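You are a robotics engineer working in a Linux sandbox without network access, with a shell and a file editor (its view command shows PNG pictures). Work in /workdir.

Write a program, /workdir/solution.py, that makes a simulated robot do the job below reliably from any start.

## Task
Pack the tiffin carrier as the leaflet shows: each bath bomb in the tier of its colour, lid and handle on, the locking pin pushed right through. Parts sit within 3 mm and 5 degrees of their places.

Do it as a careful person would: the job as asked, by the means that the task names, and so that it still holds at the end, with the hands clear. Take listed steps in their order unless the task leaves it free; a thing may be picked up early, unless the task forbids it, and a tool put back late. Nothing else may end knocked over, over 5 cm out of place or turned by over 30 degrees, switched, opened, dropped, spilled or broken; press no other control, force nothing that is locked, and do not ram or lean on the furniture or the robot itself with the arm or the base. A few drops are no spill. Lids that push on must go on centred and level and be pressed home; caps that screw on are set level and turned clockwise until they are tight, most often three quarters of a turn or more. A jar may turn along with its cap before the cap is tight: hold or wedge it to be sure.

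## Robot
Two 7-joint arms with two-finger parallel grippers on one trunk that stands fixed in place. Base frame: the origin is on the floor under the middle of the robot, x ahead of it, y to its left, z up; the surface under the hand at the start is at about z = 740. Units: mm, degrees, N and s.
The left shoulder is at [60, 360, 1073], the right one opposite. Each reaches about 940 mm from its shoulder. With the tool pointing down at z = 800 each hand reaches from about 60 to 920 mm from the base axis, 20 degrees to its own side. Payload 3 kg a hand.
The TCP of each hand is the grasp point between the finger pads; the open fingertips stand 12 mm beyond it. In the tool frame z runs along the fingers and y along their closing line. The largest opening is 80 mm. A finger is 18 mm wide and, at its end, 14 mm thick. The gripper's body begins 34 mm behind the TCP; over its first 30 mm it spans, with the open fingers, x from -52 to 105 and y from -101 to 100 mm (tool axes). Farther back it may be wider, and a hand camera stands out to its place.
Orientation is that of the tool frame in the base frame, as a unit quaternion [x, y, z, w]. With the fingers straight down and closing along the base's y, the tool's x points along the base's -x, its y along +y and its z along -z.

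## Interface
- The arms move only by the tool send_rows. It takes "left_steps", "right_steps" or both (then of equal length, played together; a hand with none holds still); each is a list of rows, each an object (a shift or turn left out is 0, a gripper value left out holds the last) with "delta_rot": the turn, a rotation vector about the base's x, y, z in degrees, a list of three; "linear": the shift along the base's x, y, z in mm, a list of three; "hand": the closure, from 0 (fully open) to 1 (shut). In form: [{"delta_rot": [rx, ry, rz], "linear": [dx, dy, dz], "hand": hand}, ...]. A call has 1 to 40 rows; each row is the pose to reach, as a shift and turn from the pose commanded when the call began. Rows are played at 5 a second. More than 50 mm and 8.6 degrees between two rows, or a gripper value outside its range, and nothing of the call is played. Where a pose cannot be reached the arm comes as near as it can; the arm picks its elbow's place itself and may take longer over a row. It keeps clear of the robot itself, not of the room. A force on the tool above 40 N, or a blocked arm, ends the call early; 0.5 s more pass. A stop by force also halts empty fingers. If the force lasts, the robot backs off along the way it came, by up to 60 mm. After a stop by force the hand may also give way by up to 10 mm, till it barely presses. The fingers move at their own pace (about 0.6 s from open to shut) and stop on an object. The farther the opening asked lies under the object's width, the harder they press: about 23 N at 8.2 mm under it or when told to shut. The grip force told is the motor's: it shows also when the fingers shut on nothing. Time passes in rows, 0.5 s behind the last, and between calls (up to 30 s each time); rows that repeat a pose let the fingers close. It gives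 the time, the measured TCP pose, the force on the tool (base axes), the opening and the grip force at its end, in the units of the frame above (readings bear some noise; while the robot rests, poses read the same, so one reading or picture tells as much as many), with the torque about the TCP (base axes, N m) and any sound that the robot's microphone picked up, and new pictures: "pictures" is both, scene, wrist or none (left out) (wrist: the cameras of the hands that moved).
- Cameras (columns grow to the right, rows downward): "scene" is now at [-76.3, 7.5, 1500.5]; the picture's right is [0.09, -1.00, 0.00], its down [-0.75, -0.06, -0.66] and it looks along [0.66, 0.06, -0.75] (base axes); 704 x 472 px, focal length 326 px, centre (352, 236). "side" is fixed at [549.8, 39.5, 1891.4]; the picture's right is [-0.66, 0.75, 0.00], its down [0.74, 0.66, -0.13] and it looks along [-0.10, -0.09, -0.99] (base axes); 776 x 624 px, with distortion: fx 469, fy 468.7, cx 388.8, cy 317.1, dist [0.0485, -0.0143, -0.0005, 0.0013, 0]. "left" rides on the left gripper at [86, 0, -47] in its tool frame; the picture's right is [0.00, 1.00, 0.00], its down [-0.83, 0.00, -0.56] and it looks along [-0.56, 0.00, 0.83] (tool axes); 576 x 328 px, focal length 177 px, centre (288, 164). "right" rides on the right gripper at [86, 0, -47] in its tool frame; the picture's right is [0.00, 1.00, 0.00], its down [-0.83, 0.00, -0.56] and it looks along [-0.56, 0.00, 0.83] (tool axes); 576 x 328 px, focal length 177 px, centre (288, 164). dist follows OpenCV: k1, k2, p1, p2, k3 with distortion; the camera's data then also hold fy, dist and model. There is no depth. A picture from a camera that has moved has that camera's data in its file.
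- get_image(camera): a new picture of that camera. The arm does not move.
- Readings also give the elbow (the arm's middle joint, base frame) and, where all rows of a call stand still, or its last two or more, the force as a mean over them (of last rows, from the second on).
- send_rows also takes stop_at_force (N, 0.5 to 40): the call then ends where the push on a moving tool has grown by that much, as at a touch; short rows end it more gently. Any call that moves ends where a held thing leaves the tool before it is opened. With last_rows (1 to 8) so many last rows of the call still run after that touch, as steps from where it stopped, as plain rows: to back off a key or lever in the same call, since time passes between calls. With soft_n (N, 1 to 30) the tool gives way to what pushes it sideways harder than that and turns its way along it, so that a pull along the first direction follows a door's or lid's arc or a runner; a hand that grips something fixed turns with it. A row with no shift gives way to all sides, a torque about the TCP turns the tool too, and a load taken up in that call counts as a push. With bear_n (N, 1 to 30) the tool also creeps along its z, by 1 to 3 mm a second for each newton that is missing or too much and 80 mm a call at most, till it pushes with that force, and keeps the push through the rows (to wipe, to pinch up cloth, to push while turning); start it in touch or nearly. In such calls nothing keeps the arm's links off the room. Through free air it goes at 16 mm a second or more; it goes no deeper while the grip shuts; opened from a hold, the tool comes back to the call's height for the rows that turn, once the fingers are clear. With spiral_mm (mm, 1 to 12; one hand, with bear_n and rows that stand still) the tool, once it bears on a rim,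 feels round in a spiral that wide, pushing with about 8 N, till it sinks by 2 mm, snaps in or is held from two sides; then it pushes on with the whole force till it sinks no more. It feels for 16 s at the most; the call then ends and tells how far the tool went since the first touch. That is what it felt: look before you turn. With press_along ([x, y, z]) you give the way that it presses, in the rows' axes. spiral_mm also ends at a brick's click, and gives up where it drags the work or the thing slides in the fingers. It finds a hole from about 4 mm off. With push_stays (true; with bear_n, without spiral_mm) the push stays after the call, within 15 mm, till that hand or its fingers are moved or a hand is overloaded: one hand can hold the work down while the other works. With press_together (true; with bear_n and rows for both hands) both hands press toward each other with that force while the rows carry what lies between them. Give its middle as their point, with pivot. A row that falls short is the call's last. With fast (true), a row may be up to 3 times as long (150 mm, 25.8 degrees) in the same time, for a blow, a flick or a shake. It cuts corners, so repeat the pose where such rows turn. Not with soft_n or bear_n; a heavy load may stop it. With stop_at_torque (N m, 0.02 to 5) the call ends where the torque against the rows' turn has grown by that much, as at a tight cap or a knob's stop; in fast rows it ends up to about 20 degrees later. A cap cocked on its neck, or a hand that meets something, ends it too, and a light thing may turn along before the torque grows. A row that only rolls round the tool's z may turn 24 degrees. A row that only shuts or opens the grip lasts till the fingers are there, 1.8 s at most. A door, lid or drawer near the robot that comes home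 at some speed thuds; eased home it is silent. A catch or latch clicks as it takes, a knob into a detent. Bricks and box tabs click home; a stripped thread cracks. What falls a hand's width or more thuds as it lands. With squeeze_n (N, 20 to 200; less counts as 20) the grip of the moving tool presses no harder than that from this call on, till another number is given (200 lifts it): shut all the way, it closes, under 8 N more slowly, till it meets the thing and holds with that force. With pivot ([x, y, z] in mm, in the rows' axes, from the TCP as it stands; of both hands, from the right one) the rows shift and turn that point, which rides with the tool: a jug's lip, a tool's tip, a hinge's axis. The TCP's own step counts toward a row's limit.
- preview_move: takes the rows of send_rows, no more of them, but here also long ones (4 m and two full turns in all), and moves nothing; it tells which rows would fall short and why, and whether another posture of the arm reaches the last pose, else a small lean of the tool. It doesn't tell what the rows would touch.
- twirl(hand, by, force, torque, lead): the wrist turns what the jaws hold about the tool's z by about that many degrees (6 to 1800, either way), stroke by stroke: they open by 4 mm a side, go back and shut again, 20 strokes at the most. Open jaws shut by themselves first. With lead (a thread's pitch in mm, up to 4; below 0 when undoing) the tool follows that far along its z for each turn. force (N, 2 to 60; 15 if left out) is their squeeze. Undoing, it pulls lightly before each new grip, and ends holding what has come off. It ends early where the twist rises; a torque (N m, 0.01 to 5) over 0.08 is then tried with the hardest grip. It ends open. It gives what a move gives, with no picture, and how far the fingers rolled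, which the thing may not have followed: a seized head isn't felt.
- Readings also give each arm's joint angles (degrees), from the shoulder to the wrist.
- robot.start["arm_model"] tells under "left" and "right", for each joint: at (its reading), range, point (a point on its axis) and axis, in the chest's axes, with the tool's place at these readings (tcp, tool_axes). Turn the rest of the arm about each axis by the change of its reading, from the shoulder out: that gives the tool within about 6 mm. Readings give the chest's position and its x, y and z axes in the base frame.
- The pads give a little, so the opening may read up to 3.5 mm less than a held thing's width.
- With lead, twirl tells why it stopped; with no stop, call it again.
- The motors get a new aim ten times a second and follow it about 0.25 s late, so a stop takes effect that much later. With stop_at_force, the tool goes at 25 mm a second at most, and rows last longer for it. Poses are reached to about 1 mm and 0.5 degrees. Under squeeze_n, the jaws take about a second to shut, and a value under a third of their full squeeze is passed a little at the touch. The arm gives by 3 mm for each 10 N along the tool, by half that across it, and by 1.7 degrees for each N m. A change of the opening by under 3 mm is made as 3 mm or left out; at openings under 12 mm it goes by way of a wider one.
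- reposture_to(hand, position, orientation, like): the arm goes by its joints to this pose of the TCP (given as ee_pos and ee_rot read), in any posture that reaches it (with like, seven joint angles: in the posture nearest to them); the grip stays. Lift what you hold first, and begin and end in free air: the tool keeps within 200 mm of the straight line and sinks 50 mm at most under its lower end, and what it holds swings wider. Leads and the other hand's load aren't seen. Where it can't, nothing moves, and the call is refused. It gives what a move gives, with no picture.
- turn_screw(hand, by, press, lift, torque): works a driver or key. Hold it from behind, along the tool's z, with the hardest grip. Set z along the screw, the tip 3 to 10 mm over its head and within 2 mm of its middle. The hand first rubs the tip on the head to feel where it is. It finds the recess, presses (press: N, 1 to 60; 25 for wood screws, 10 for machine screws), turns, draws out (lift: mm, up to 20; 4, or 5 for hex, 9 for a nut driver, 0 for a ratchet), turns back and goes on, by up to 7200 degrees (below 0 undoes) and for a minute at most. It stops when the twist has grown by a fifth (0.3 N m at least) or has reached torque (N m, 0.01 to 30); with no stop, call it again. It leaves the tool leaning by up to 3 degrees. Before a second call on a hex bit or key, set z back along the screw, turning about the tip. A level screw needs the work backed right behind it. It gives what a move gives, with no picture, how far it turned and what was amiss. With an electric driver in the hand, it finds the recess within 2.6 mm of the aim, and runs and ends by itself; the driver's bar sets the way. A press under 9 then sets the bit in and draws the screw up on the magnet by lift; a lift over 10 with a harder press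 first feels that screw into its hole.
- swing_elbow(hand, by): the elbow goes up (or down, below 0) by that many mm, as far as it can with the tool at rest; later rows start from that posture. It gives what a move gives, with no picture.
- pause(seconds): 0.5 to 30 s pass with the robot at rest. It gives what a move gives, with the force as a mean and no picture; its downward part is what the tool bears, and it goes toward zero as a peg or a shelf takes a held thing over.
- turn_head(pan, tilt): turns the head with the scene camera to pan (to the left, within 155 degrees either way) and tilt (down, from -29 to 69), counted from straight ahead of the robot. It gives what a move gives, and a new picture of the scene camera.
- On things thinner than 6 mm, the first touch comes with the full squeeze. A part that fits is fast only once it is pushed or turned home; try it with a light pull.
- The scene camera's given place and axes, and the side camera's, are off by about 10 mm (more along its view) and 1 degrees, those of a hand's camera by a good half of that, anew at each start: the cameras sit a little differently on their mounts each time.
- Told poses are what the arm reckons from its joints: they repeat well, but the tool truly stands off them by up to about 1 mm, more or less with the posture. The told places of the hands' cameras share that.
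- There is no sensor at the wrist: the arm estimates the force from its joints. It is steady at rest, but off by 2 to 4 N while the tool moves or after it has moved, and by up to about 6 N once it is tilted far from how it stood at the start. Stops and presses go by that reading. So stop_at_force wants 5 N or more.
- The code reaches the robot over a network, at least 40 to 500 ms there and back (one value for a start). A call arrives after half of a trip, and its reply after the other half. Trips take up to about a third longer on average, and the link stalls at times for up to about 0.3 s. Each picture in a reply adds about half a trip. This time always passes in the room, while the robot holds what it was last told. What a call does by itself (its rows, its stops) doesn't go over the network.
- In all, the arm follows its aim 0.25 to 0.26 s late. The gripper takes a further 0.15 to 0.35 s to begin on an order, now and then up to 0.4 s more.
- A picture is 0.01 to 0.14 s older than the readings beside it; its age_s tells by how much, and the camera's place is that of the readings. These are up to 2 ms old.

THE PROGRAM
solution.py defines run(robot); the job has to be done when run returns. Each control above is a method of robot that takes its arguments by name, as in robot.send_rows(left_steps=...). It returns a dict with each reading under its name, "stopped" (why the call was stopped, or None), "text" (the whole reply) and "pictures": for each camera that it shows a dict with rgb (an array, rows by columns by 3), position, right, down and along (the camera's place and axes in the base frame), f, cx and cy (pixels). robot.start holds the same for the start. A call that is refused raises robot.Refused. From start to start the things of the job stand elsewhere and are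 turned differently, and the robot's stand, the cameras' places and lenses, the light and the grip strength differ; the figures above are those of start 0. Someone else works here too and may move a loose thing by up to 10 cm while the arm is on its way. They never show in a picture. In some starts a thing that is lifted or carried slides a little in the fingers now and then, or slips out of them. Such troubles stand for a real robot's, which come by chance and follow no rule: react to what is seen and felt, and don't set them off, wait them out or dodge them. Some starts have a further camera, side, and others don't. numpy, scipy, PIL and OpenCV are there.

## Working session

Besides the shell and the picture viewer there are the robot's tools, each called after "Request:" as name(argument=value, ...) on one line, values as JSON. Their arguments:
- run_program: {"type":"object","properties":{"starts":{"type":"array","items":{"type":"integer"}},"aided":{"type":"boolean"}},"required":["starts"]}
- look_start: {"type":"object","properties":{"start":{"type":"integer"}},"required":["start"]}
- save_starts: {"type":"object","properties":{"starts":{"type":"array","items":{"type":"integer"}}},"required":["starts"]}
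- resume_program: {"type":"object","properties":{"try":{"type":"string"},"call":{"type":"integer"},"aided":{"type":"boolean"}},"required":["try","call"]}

Start 0 reads:
clock: 0.0
left_ee_pos: [625.5, 291.6, 1041.7]
left_ee_rot: [-0.001, 1.0, -0.001, 0.0]
left_contact_force: [0.0, 0.0, 0.0]
left_torque: [0.0, 0.0, 0.0]
left_grip_width: 79.9
left_grasp_force: 0.1
left_joint angles: [4.6, 5.4, 2.3, 116.3, -0.2, 58.3, 7.1]
left_elbow: [170.8, 348.1, 1379.9]
right_ee_pos: [487.8, -255.2, 1079.5]
right_ee_rot: [0.0, 1.0, 0.0, 0.0]
right_contact_force: [0.0, 0.0, 0.0]
right_torque: [0.0, 0.0, 0.0]
right_grip_width: 79.9
right_grasp_force: 0.0
right_joint angles: [6.2, -19.0, 7.0, 137.5, 2.6, 61.4, 11.6]
right_elbow: [34.0, -353.0, 1397.7]
chest position: [0.0, 0.0, 1073.0]
chest axes: [[1.0, 0.0004, 0.0], [-0.0004, 1.0, 0.0], [0.0, 0.0, 1.0]]
head pan, tilt: [4.9, 48.8]
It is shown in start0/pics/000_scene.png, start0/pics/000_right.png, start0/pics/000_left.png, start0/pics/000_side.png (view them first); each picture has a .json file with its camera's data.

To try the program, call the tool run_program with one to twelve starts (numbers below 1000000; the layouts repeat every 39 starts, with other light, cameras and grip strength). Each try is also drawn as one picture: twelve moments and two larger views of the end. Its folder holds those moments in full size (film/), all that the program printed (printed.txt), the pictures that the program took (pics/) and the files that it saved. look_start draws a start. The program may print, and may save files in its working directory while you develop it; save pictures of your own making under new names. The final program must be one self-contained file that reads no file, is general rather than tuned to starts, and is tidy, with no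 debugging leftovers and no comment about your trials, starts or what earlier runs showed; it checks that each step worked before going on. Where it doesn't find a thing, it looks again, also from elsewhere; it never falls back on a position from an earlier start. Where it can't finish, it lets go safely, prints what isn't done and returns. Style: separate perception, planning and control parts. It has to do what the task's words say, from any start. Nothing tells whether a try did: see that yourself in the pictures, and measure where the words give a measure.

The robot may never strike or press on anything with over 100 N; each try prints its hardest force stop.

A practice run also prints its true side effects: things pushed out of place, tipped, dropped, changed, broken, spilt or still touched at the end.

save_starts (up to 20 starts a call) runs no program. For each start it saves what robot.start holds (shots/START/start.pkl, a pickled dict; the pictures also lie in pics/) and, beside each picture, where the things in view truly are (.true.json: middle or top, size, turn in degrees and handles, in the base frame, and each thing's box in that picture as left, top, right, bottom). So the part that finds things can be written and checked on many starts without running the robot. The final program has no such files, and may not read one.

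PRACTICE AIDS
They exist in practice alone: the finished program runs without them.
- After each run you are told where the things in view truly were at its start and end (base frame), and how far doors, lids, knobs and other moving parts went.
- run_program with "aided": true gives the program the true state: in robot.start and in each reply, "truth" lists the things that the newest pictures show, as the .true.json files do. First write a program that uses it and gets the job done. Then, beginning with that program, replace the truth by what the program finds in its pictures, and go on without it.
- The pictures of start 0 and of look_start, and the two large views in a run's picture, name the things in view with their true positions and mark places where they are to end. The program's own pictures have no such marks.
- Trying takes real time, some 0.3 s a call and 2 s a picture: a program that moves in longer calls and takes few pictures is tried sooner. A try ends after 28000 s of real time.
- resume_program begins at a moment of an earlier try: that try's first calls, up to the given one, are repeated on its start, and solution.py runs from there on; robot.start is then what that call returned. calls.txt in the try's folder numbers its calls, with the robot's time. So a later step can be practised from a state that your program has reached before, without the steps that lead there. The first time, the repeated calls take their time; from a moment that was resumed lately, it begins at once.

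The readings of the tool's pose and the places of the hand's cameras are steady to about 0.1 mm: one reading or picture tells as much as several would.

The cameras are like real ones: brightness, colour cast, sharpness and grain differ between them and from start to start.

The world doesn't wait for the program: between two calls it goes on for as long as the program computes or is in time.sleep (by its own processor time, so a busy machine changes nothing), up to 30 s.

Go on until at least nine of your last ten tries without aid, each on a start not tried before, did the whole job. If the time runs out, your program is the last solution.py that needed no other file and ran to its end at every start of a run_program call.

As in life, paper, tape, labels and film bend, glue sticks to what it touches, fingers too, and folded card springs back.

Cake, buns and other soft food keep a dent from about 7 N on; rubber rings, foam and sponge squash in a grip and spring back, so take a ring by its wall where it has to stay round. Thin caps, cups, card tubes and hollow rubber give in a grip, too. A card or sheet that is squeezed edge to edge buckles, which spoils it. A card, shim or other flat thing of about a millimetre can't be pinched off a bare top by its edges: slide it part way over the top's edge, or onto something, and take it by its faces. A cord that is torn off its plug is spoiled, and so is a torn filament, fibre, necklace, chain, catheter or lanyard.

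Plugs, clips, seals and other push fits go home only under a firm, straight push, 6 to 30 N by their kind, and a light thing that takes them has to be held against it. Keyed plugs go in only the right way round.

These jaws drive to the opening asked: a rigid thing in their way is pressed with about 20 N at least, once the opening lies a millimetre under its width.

```bash
cd /workdir; ls -laR . | head -50; cat start0/pics/*.json; nproc; free -g; python3 -c "import cv2, scipy, numpy; print(cv2.__version__, scipy.__version__, numpy.__version__)"; pip list 2>/dev/null
```

```text
.:
total 16
drwxr-xr-x  4 agent agent 4096 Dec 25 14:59 .
drwxr-xr-x 22 root  root  4096 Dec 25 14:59 ..
drwxr-xr-x  2 agent agent 4096 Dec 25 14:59 pics
drwxr-xr-x  3 agent agent 4096 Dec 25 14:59 start0

./pics:
total 8
drwxr-xr-x 2 agent agent 4096 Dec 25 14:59 .
drwxr-xr-x 4 agent agent 4096 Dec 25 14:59 ..

./start0:
total 12
drwxr-xr-x 3 agent agent 4096 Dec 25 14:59 .
drwxr-xr-x 4 agent agent 4096 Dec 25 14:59 ..
drwxr-xr-x 2 agent agent 4096 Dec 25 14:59 pics

./start0/pics:
total 1756
drwxr-xr-x 2 agent agent   4096 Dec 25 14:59 .
drwxr-xr-x 3 agent agent   4096 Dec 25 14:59 ..
-rw-r--r-- 1 agent agent    194 Jan  1  1970 000_left.json
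-rw-r--r-- 1 agent agent 227199 Jan  1  1970 000_left.png
-rw-r--r-- 1 agent agent    194 Jan  1  1970 000_right.json
-rw-r--r-- 1 agent agent 300070 Jan  1  1970 000_right.png
-rw-r--r-- 1 agent agent    194 Jan  1  1970 000_scene.json
-rw-r--r-- 1 agent agent 512622 Jan  1  1970 000_scene.png
-rw-r--r-- 1 agent agent    274 Jan  1  1970 000_side.json
-rw-r--r-- 1 agent agent 723367 Jan  1  1970 000_side.png
{"position": [539.8, 291.2, 1089.6], "right": [-0.0019, 1.0, -0.0011], "down": [0.8258, 0.0022, 0.5639], "along": [0.5639, 0.0002, -0.8258], "f": 176.7, "cx": 288.0, "cy": 164.0, "age_s": 0.079}{"position": [402.0, -255.1, 1127.2], "right": [-0.0008, 1.0, 0.0003], "down": [0.8263, 0.0005, 0.5632], "along": [0.5632, 0.0006, -0.8263], "f": 176.7, "cx": 288.0, "cy": 164.0, "age_s": 0.073}{"position": [-76.3, 7.5, 1500.5], "right": [0.0856, -0.9963, 0.0], "down": [-0.7492, -0.0644, -0.6593], "along": [0.6568, 0.0564, -0.7519], "f": 326.2, "cx": 352.0, "cy": 236.0, "age_s": 0.089}{"position": [549.8, 39.5, 1891.4], "right": [-0.6639, 0.7478, 0.0], "down": [0.7416, 0.6584, -0.1285], "along": [-0.0961, -0.0853, -0.9917], "f": 469.0, "cx": 388.8, "cy": 317.1, "fy": 468.7, "dist": [0.0485, -0.0143, -0.0005, 0.0013, 0], "model": "radial", "age_s": 0.075}2
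               total        used        free      shared  buff/cache   available
Mem:               3           0           3           0           0           3
Swap:              0           0           0
4.12.0 1.16.1 2.3.5
```

View /workdir/start0/pics/000_scene.png

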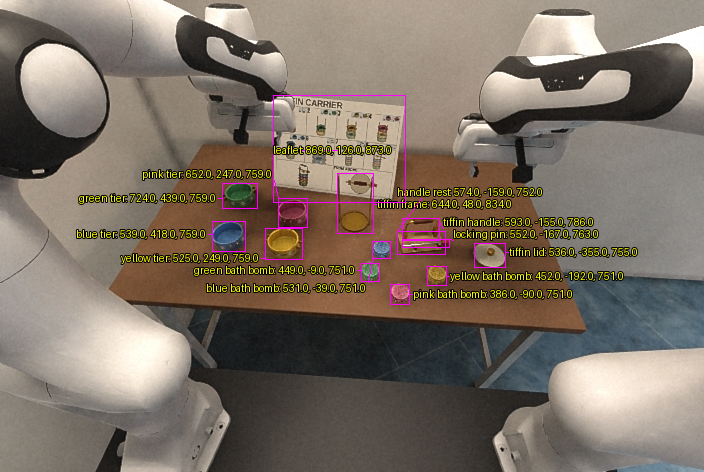

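View /workdir/start0/pics/000_right.png

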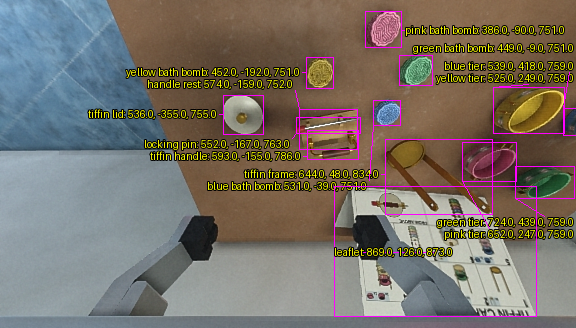

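View /workdir/start0/pics/000_left.png

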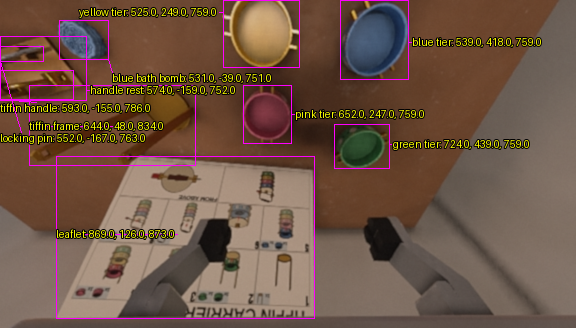

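View /workdir/start0/pics/000_side.png

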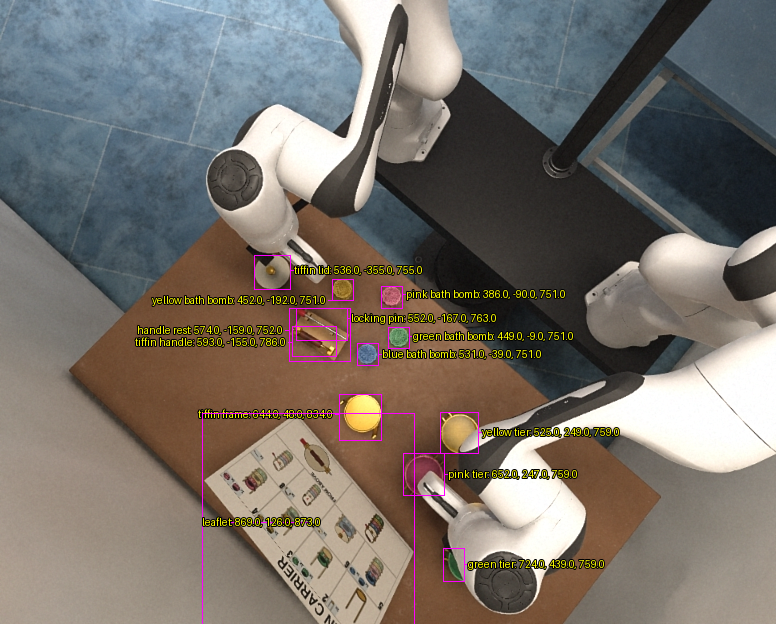

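Request:
save_starts(starts=[0,1,2,3,4,5,6,7,8,9,10,11,12,13,14,15,16,17,18,19])

```text
shots/0: start.pkl, pics/000_scene.true.json, pics/000_right.true.json, pics/000_left.true.json, pics/000_side.true.json
shots/1: start.pkl, pics/000_scene.true.json, pics/000_right.true.json, pics/000_left.true.json, pics/000_side.true.json
shots/2: start.pkl, pics/000_scene.true.json, pics/000_right.true.json, pics/000_left.true.json, pics/000_side.true.json
shots/3: start.pkl, pics/000_scene.true.json, pics/000_right.true.json, pics/000_left.true.json, pics/000_side.true.json
shots/4: start.pkl, pics/000_scene.true.json, pics/000_right.true.json, pics/000_left.true.json, pics/000_side.true.json
shots/5: start.pkl, pics/000_scene.true.json, pics/000_right.true.json, pics/000_left.true.json, pics/000_side.true.json
shots/6: start.pkl, pics/000_scene.true.json, pics/000_right.true.json, pics/000_left.true.json, pics/000_side.true.json
shots/7: start.pkl, pics/000_scene.true.json, pics/000_right.true.json, pics/000_left.true.json, pics/000_side.true.json
shots/8: start.pkl, pics/000_scene.true.json, pics/000_right.true.json, pics/000_left.true.json, pics/000_side.true.json
shots/9: start.pkl, pics/000_scene.true.json, pics/000_right.true.json, pics/000_left.true.json, pics/000_side.true.json
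shots/10: start.pkl, pics/000_scene.true.json, pics/000_right.true.json, pics/000_left.true.json, pics/000_side.true.json
shots/11: start.pkl, pics/000_scene.true.json, pics/000_right.true.json, pics/000_left.true.json, pics/000_side.true.json
shots/12: start.pkl, pics/000_scene.true.json, pics/000_right.true.json, pics/000_left.true.json, pics/000_side.true.json
shots/13: start.pkl, pics/000_scene.true.json, pics/000_right.true.json, pics/000_left.true.json, pics/000_side.true.json
shots/14: start.pkl, pics/000_scene.true.json, pics/000_right.true.json, pics/000_left.true.json, pics/000_side.true.json
shots/15: start.pkl, pics/000_scene.true.json, pics/000_right.true.json, pics/000_left.true.json, pics/000_side.true.json
shots/16: start.pkl, pics/000_scene.true.json, pics/000_right.true.json, pics/000_left.true.json, pics/000_side.true.json
shots/17: start.pkl, pics/000_scene.true.json, pics/000_right.true.json, pics/000_left.true.json, pics/000_side.true.json
shots/18: start.pkl, pics/000_scene.true.json, pics/000_right.true.json, pics/000_left.true.json, pics/000_side.true.json
shots/19: start.pkl, pics/000_scene.true.json, pics/000_right.true.json, pics/000_left.true.json, pics/000_side.true.json
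```

```bash
cd /workdir; ls shots/0 shots/0/pics; cat shots/0/pics/000_scene.true.json; echo; python3 -c "
import pickle
s=pickle.load(open('shots/0/start.pkl','rb'))
for k,v in s.items():
    if k=='pictures':
        for c,p in v.items(): print(c,{a:(b.shape if a=='rgb' else b) for a,b in p.items()})
    else: print(k,':',v)
"
```

```text
shots/0:
pics
start.pkl

shots/0/pics:
000_left.json
000_left.png
000_left.true.json
000_right.json
000_right.png
000_right.true.json
000_scene.json
000_scene.png
000_scene.true.json
000_side.json
000_side.png
000_side.true.json
{"time_s": 0.0, "things": [{"name": "tiffin frame", "centre": [644.0, 48.0, 834.0], "size": [99.0, 88.0, 188.0], "yaw": 86.0, "tilt": 0, "foot_top_z": [740.0, 928.0], "box": [337, 173, 373, 233]}, {"name": "green tier", "centre": [724.0, 439.0, 759.0], "size": [108.0, 88.0, 38.0], "yaw": -61.0, "tilt": 0, "foot_top_z": [740.0, 778.0], "box": [222, 183, 257, 208]}, {"name": "green bath bomb", "centre": [449.0, -9.0, 751.0], "size": [49.0, 49.0, 22.0], "yaw": -10.0, "tilt": 0, "foot_top_z": [740.0, 762.0], "box": [361, 263, 379, 281]}, {"name": "yellow tier", "centre": [525.0, 249.0, 759.0], "size": [108.0, 88.0, 38.0], "yaw": -100.0, "tilt": 0, "foot_top_z": [740.0, 778.0], "box": [265, 228, 302, 259]}, {"name": "yellow bath bomb", "centre": [452.0, -192.0, 751.0], "size": [49.0, 49.0, 22.0], "yaw": 158.0, "tilt": 0, "foot_top_z": [740.0, 762.0], "box": [427, 266, 446, 285]}, {"name": "pink tier", "centre": [652.0, 247.0, 759.0], "size": [108.0, 88.0, 38.0], "yaw": 175.0, "tilt": 0, "foot_top_z": [740.0, 778.0], "box": [278, 198, 307, 227]}, {"name": "pink bath bomb", "centre": [386.0, -90.0, 751.0], "size": [49.0, 49.0, 22.0], "yaw": -137.0, "tilt": 0, "foot_top_z": [740.0, 762.0], "box": [390, 284, 409, 304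]}, {"name": "blue tier", "centre": [539.0, 418.0, 759.0], "size": [108.0, 88.0, 38.0], "yaw": -142.0, "tilt": 0, "foot_top_z": [740.0, 778.0], "box": [212, 221, 245, 251]}, {"name": "blue bath bomb", "centre": [531.0, -39.0, 751.0], "size": [49.0, 49.0, 22.0], "yaw": -112.0, "tilt": 0, "foot_top_z": [740.0, 762.0], "box": [372, 241, 390, 258]}, {"name": "tiffin lid", "centre": [536.0, -355.0, 755.0], "size": [88.0, 88.0, 30.0], "yaw": 97.0, "tilt": 0, "foot_top_z": [740.0, 770.0], "box": [474, 243, 505, 267]}, {"name": "tiffin handle", "centre": [593.0, -155.0, 786.0], "size": [106.0, 21.0, 76.0], "yaw": -79.0, "tilt": 0, "foot_top_z": [748.0, 824.0], "box": [402, 218, 439, 240]}, {"name": "locking pin", "centre": [552.0, -167.0, 763.0], "size": [139.0, 14.0, 14.0], "yaw": -79.0, "tilt": 0, "foot_top_z": [755.0, 770.0], "box": [402, 239, 449, 247]}, {"name": "handle rest", "centre": [574.0, -159.0, 752.0], "size": [130.0, 75.0, 24.0], "yaw": -79.0, "tilt": 0, "foot_top_z": [740.0, 764.0], "box": [397, 231, 445, 254]}, {"name": "leaflet", "centre": [869.0, 126.0, 873.0], "size": [420.0, 193.0, 265.0], "yaw": -97.0, "tilt": 0, "foot_top_z": [740.0, 1005.0], "box": [273, 95, 405, 202]}]}
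stopped : None
text : clock: 0.0
left_ee_pos: [625.5, 291.6, 1041.7]
left_ee_rot: [-0.001, 1.0, -0.001, 0.0]
left_contact_force: [0.0, 0.0, 0.0]
left_torque: [0.0, 0.0, 0.0]
left_grip_width: 79.9
left_grasp_force: 0.1
left_joint angles: [4.6, 5.4, 2.3, 116.3, -0.2, 58.3, 7.1]
left_elbow: [170.8, 348.1, 1379.9]
right_ee_pos: [487.8, -255.2, 1079.5]
right_ee_rot: [0.0, 1.0, 0.0, 0.0]
right_contact_force: [0.0, 0.0, 0.0]
right_torque: [0.0, 0.0, 0.0]
right_grip_width: 79.9
right_grasp_force: 0.0
right_joint angles: [6.2, -19.0, 7.0, 137.5, 2.6, 61.4, 11.6]
right_elbow: [34.0, -353.0, 1397.7]
chest position: [0.0, 0.0, 1073.0]
chest axes: [[1.0, 0.0004, 0.0], [-0.0004, 1.0, 0.0], [0.0, 0.0, 1.0]]
head pan, tilt: [4.9, 48.8]
clock : 0.0
left_ee_pos : [625.5, 291.6, 1041.7]
left_ee_rot : [-0.001, 1.0, -0.001, 0.0]
left_contact_force : [0.0, 0.0, 0.0]
left_torque : [0.0, 0.0, 0.0]
left_grip_width : 79.9
left_grasp_force : 0.1
left_joint angles : [4.6, 5.4, 2.3, 116.3, -0.2, 58.3, 7.1]
left_elbow : [170.8, 348.1, 1379.9]
right_ee_pos : [487.8, -255.2, 1079.5]
right_ee_rot : [0.0, 1.0, 0.0, 0.0]
right_contact_force : [0.0, 0.0, 0.0]
right_torque : [0.0, 0.0, 0.0]
right_grip_width : 79.9
right_grasp_force : 0.0
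right_joint angles : [6.2, -19.0, 7.0, 137.5, 2.6, 61.4, 11.6]
right_elbow : [34.0, -353.0, 1397.7]
chest position : [0.0, 0.0, 1073.0]
chest axes : [[1.0, 0.0004, 0.0], [-0.0004, 1.0, 0.0], [0.0, 0.0, 1.0]]
head pan, tilt : [4.9, 48.8]
scene {'position': array([ -76.3,    7.5, 1500.5]), 'right': array([ 0.0856, -0.9963,  0.    ]), 'down': array([-0.7492, -0.0644, -0.6593]), 'along': array([ 0.6568,  0.0564, -0.7519]), 'f': 326.2, 'cx': 352.0, 'cy': 236.0, 'age_s': 0.089, 'rgb': (472, 704, 3)}
right {'position': array([ 402. , -255.1, 1127.2]), 'right': array([-8.e-04,  1.e+00,  3.e-04]), 'down': array([8.263e-01, 5.000e-04, 5.632e-01]), 'along': array([ 5.632e-01,  6.000e-04, -8.263e-01]), 'f': 176.7, 'cx': 288.0, 'cy': 164.0, 'age_s': 0.073, 'rgb': (328, 576, 3)}
left {'position': array([ 539.8,  291.2, 1089.6]), 'right': array([-0.0019,  1.    , -0.0011]), 'down': array([0.8258, 0.0022, 0.5639]), 'along': array([ 5.639e-01,  2.000e-04, -8.258e-01]), 'f': 176.7, 'cx': 288.0, 'cy': 164.0, 'age_s': 0.079, 'rgb': (328, 576, 3)}
side {'position': array([ 549.8,   39.5, 1891.4]), 'right': array([-0.6639,  0.7478,  0.    ]), 'down': array([ 0.7416,  0.6584, -0.1285]), 'along': array([-0.0961, -0.0853, -0.9917]), 'f': 469.0, 'cx': 388.8, 'cy': 317.1, 'fy': 468.7, 'dist': array([ 0.0485, -0.0143, -0.0005,  0.0013,  0.    ]), 'model': 'radial', 'age_s': 0.075, 'rgb': (624, 776, 3)}
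arm_model : {'left': {'at': [4.65, 5.37, 2.29, 116.27, -0.15, 58.34, 7.11], 'range': [[-164.0, 164.0], [-99.0, 99.0], [-164.0, 164.0], [6.0, 174.0], [-164.0, 164.0], [-33.0, 179.0], [-209.0, 119.0]], 'point': [[60.0, 360.0, 0.0], [60.0, 360.0, 0.0], [89.5, 357.6, 314.6], [171.0, 347.7, 306.9], [538.4, 302.5, 175.8], [538.4, 302.5, 175.8], [625.8, 291.6, 68.8]], 'axis': [[0.0, 0.0, -1.0], [0.081, 0.9967, 0.0], [-0.0932, 0.0076, -0.9956], [0.1207, 0.9927, -0.0037], [-0.845, 0.1047, 0.5245], [0.1221, 0.9925, -0.0015], [-0.0003, 0.0016, 1.0]], 'slides': [False, False, False, False, False, False, False], 'tcp': [625.9, 291.4, -31.2], 'tool_axes': [[-1.0, -0.0018, -0.0003], [-0.0018, 1.0, -0.0016], [0.0003, -0.0016, -1.0]]}, 'right': {'at': [6.23, -18.99, 7.04, 137.54, 2.6, 61.37, 11.63], 'range': [[-164.0, 164.0], [-99.0, 99.0], [-164.0, 164.0], [6.0, 174.0], [-164.0, 164.0], [-33.0, 179.0], [-209.0, 119.0]], 'point': [[60.0, -360.0, 0.0], [60.0, -360.0, 0.0], [-42.2, -371.2, 298.8], [33.7, -352.7, 325.4], [401.6, -273.0, 213.6], [401.6, -273.0, 213.6], [487.7, -255.3, 106.5]], 'axis': [[0.0, 0.0, 1.0], [-0.1086, 0.9941, 0.0], [-0.3234, -0.0353, 0.9456], [-0.223, 0.974, -0.0399], [0.8594, 0.1771, -0.4797], [-0.2019, 0.9794, -0.0001], [-0.0005, -0.0002, -1.0]], 'slides': [False, False, False, False, False, False, False], 'tcp': [487.7, -255.3, 6.5], 'tool_axes': [[-1.0, -0.0003, 0.0005], [-0.0003, 1.0, -0.0002], [-0.0005, -0.0002, -1.0]]}}
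```

Request:
save_starts(starts=[20,21,22,23,24,25,26,27,28,29,30,31,32,33,34,35,36,37,38])

```text
shots/20: start.pkl, pics/000_scene.true.json, pics/000_right.true.json, pics/000_left.true.json, pics/000_side.true.json
shots/21: start.pkl, pics/000_scene.true.json, pics/000_right.true.json, pics/000_left.true.json, pics/000_side.true.json
shots/22: start.pkl, pics/000_scene.true.json, pics/000_right.true.json, pics/000_left.true.json, pics/000_side.true.json
shots/23: start.pkl, pics/000_scene.true.json, pics/000_right.true.json, pics/000_left.true.json, pics/000_side.true.json
shots/24: start.pkl, pics/000_scene.true.json, pics/000_right.true.json, pics/000_left.true.json, pics/000_side.true.json
shots/25: start.pkl, pics/000_scene.true.json, pics/000_right.true.json, pics/000_left.true.json, pics/000_side.true.json
shots/26: start.pkl, pics/000_scene.true.json, pics/000_right.true.json, pics/000_left.true.json, pics/000_side.true.json
shots/27: start.pkl, pics/000_scene.true.json, pics/000_right.true.json, pics/000_left.true.json, pics/000_side.true.json
shots/28: start.pkl, pics/000_scene.true.json, pics/000_right.true.json, pics/000_left.true.json, pics/000_side.true.json
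shots/29: start.pkl, pics/000_scene.true.json, pics/000_right.true.json, pics/000_left.true.json, pics/000_side.true.json
shots/30: start.pkl, pics/000_scene.true.json, pics/000_right.true.json, pics/000_left.true.json, pics/000_side.true.json
shots/31: start.pkl, pics/000_scene.true.json, pics/000_right.true.json, pics/000_left.true.json, pics/000_side.true.json
shots/32: start.pkl, pics/000_scene.true.json, pics/000_right.true.json, pics/000_left.true.json, pics/000_side.true.json
shots/33: start.pkl, pics/000_scene.true.json, pics/000_right.true.json, pics/000_left.true.json, pics/000_side.true.json
shots/34: start.pkl, pics/000_scene.true.json, pics/000_right.true.json, pics/000_left.true.json, pics/000_side.true.json
shots/35: start.pkl, pics/000_scene.true.json, pics/000_right.true.json, pics/000_left.true.json, pics/000_side.true.json
shots/36: start.pkl, pics/000_scene.true.json, pics/000_right.true.json, pics/000_left.true.json, pics/000_side.true.json
shots/37: start.pkl, pics/000_scene.true.json, pics/000_right.true.json, pics/000_left.true.json, pics/000_side.true.json
shots/38: start.pkl, pics/000_scene.true.json, pics/000_right.true.json, pics/000_left.true.json, pics/000_side.true.json
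```

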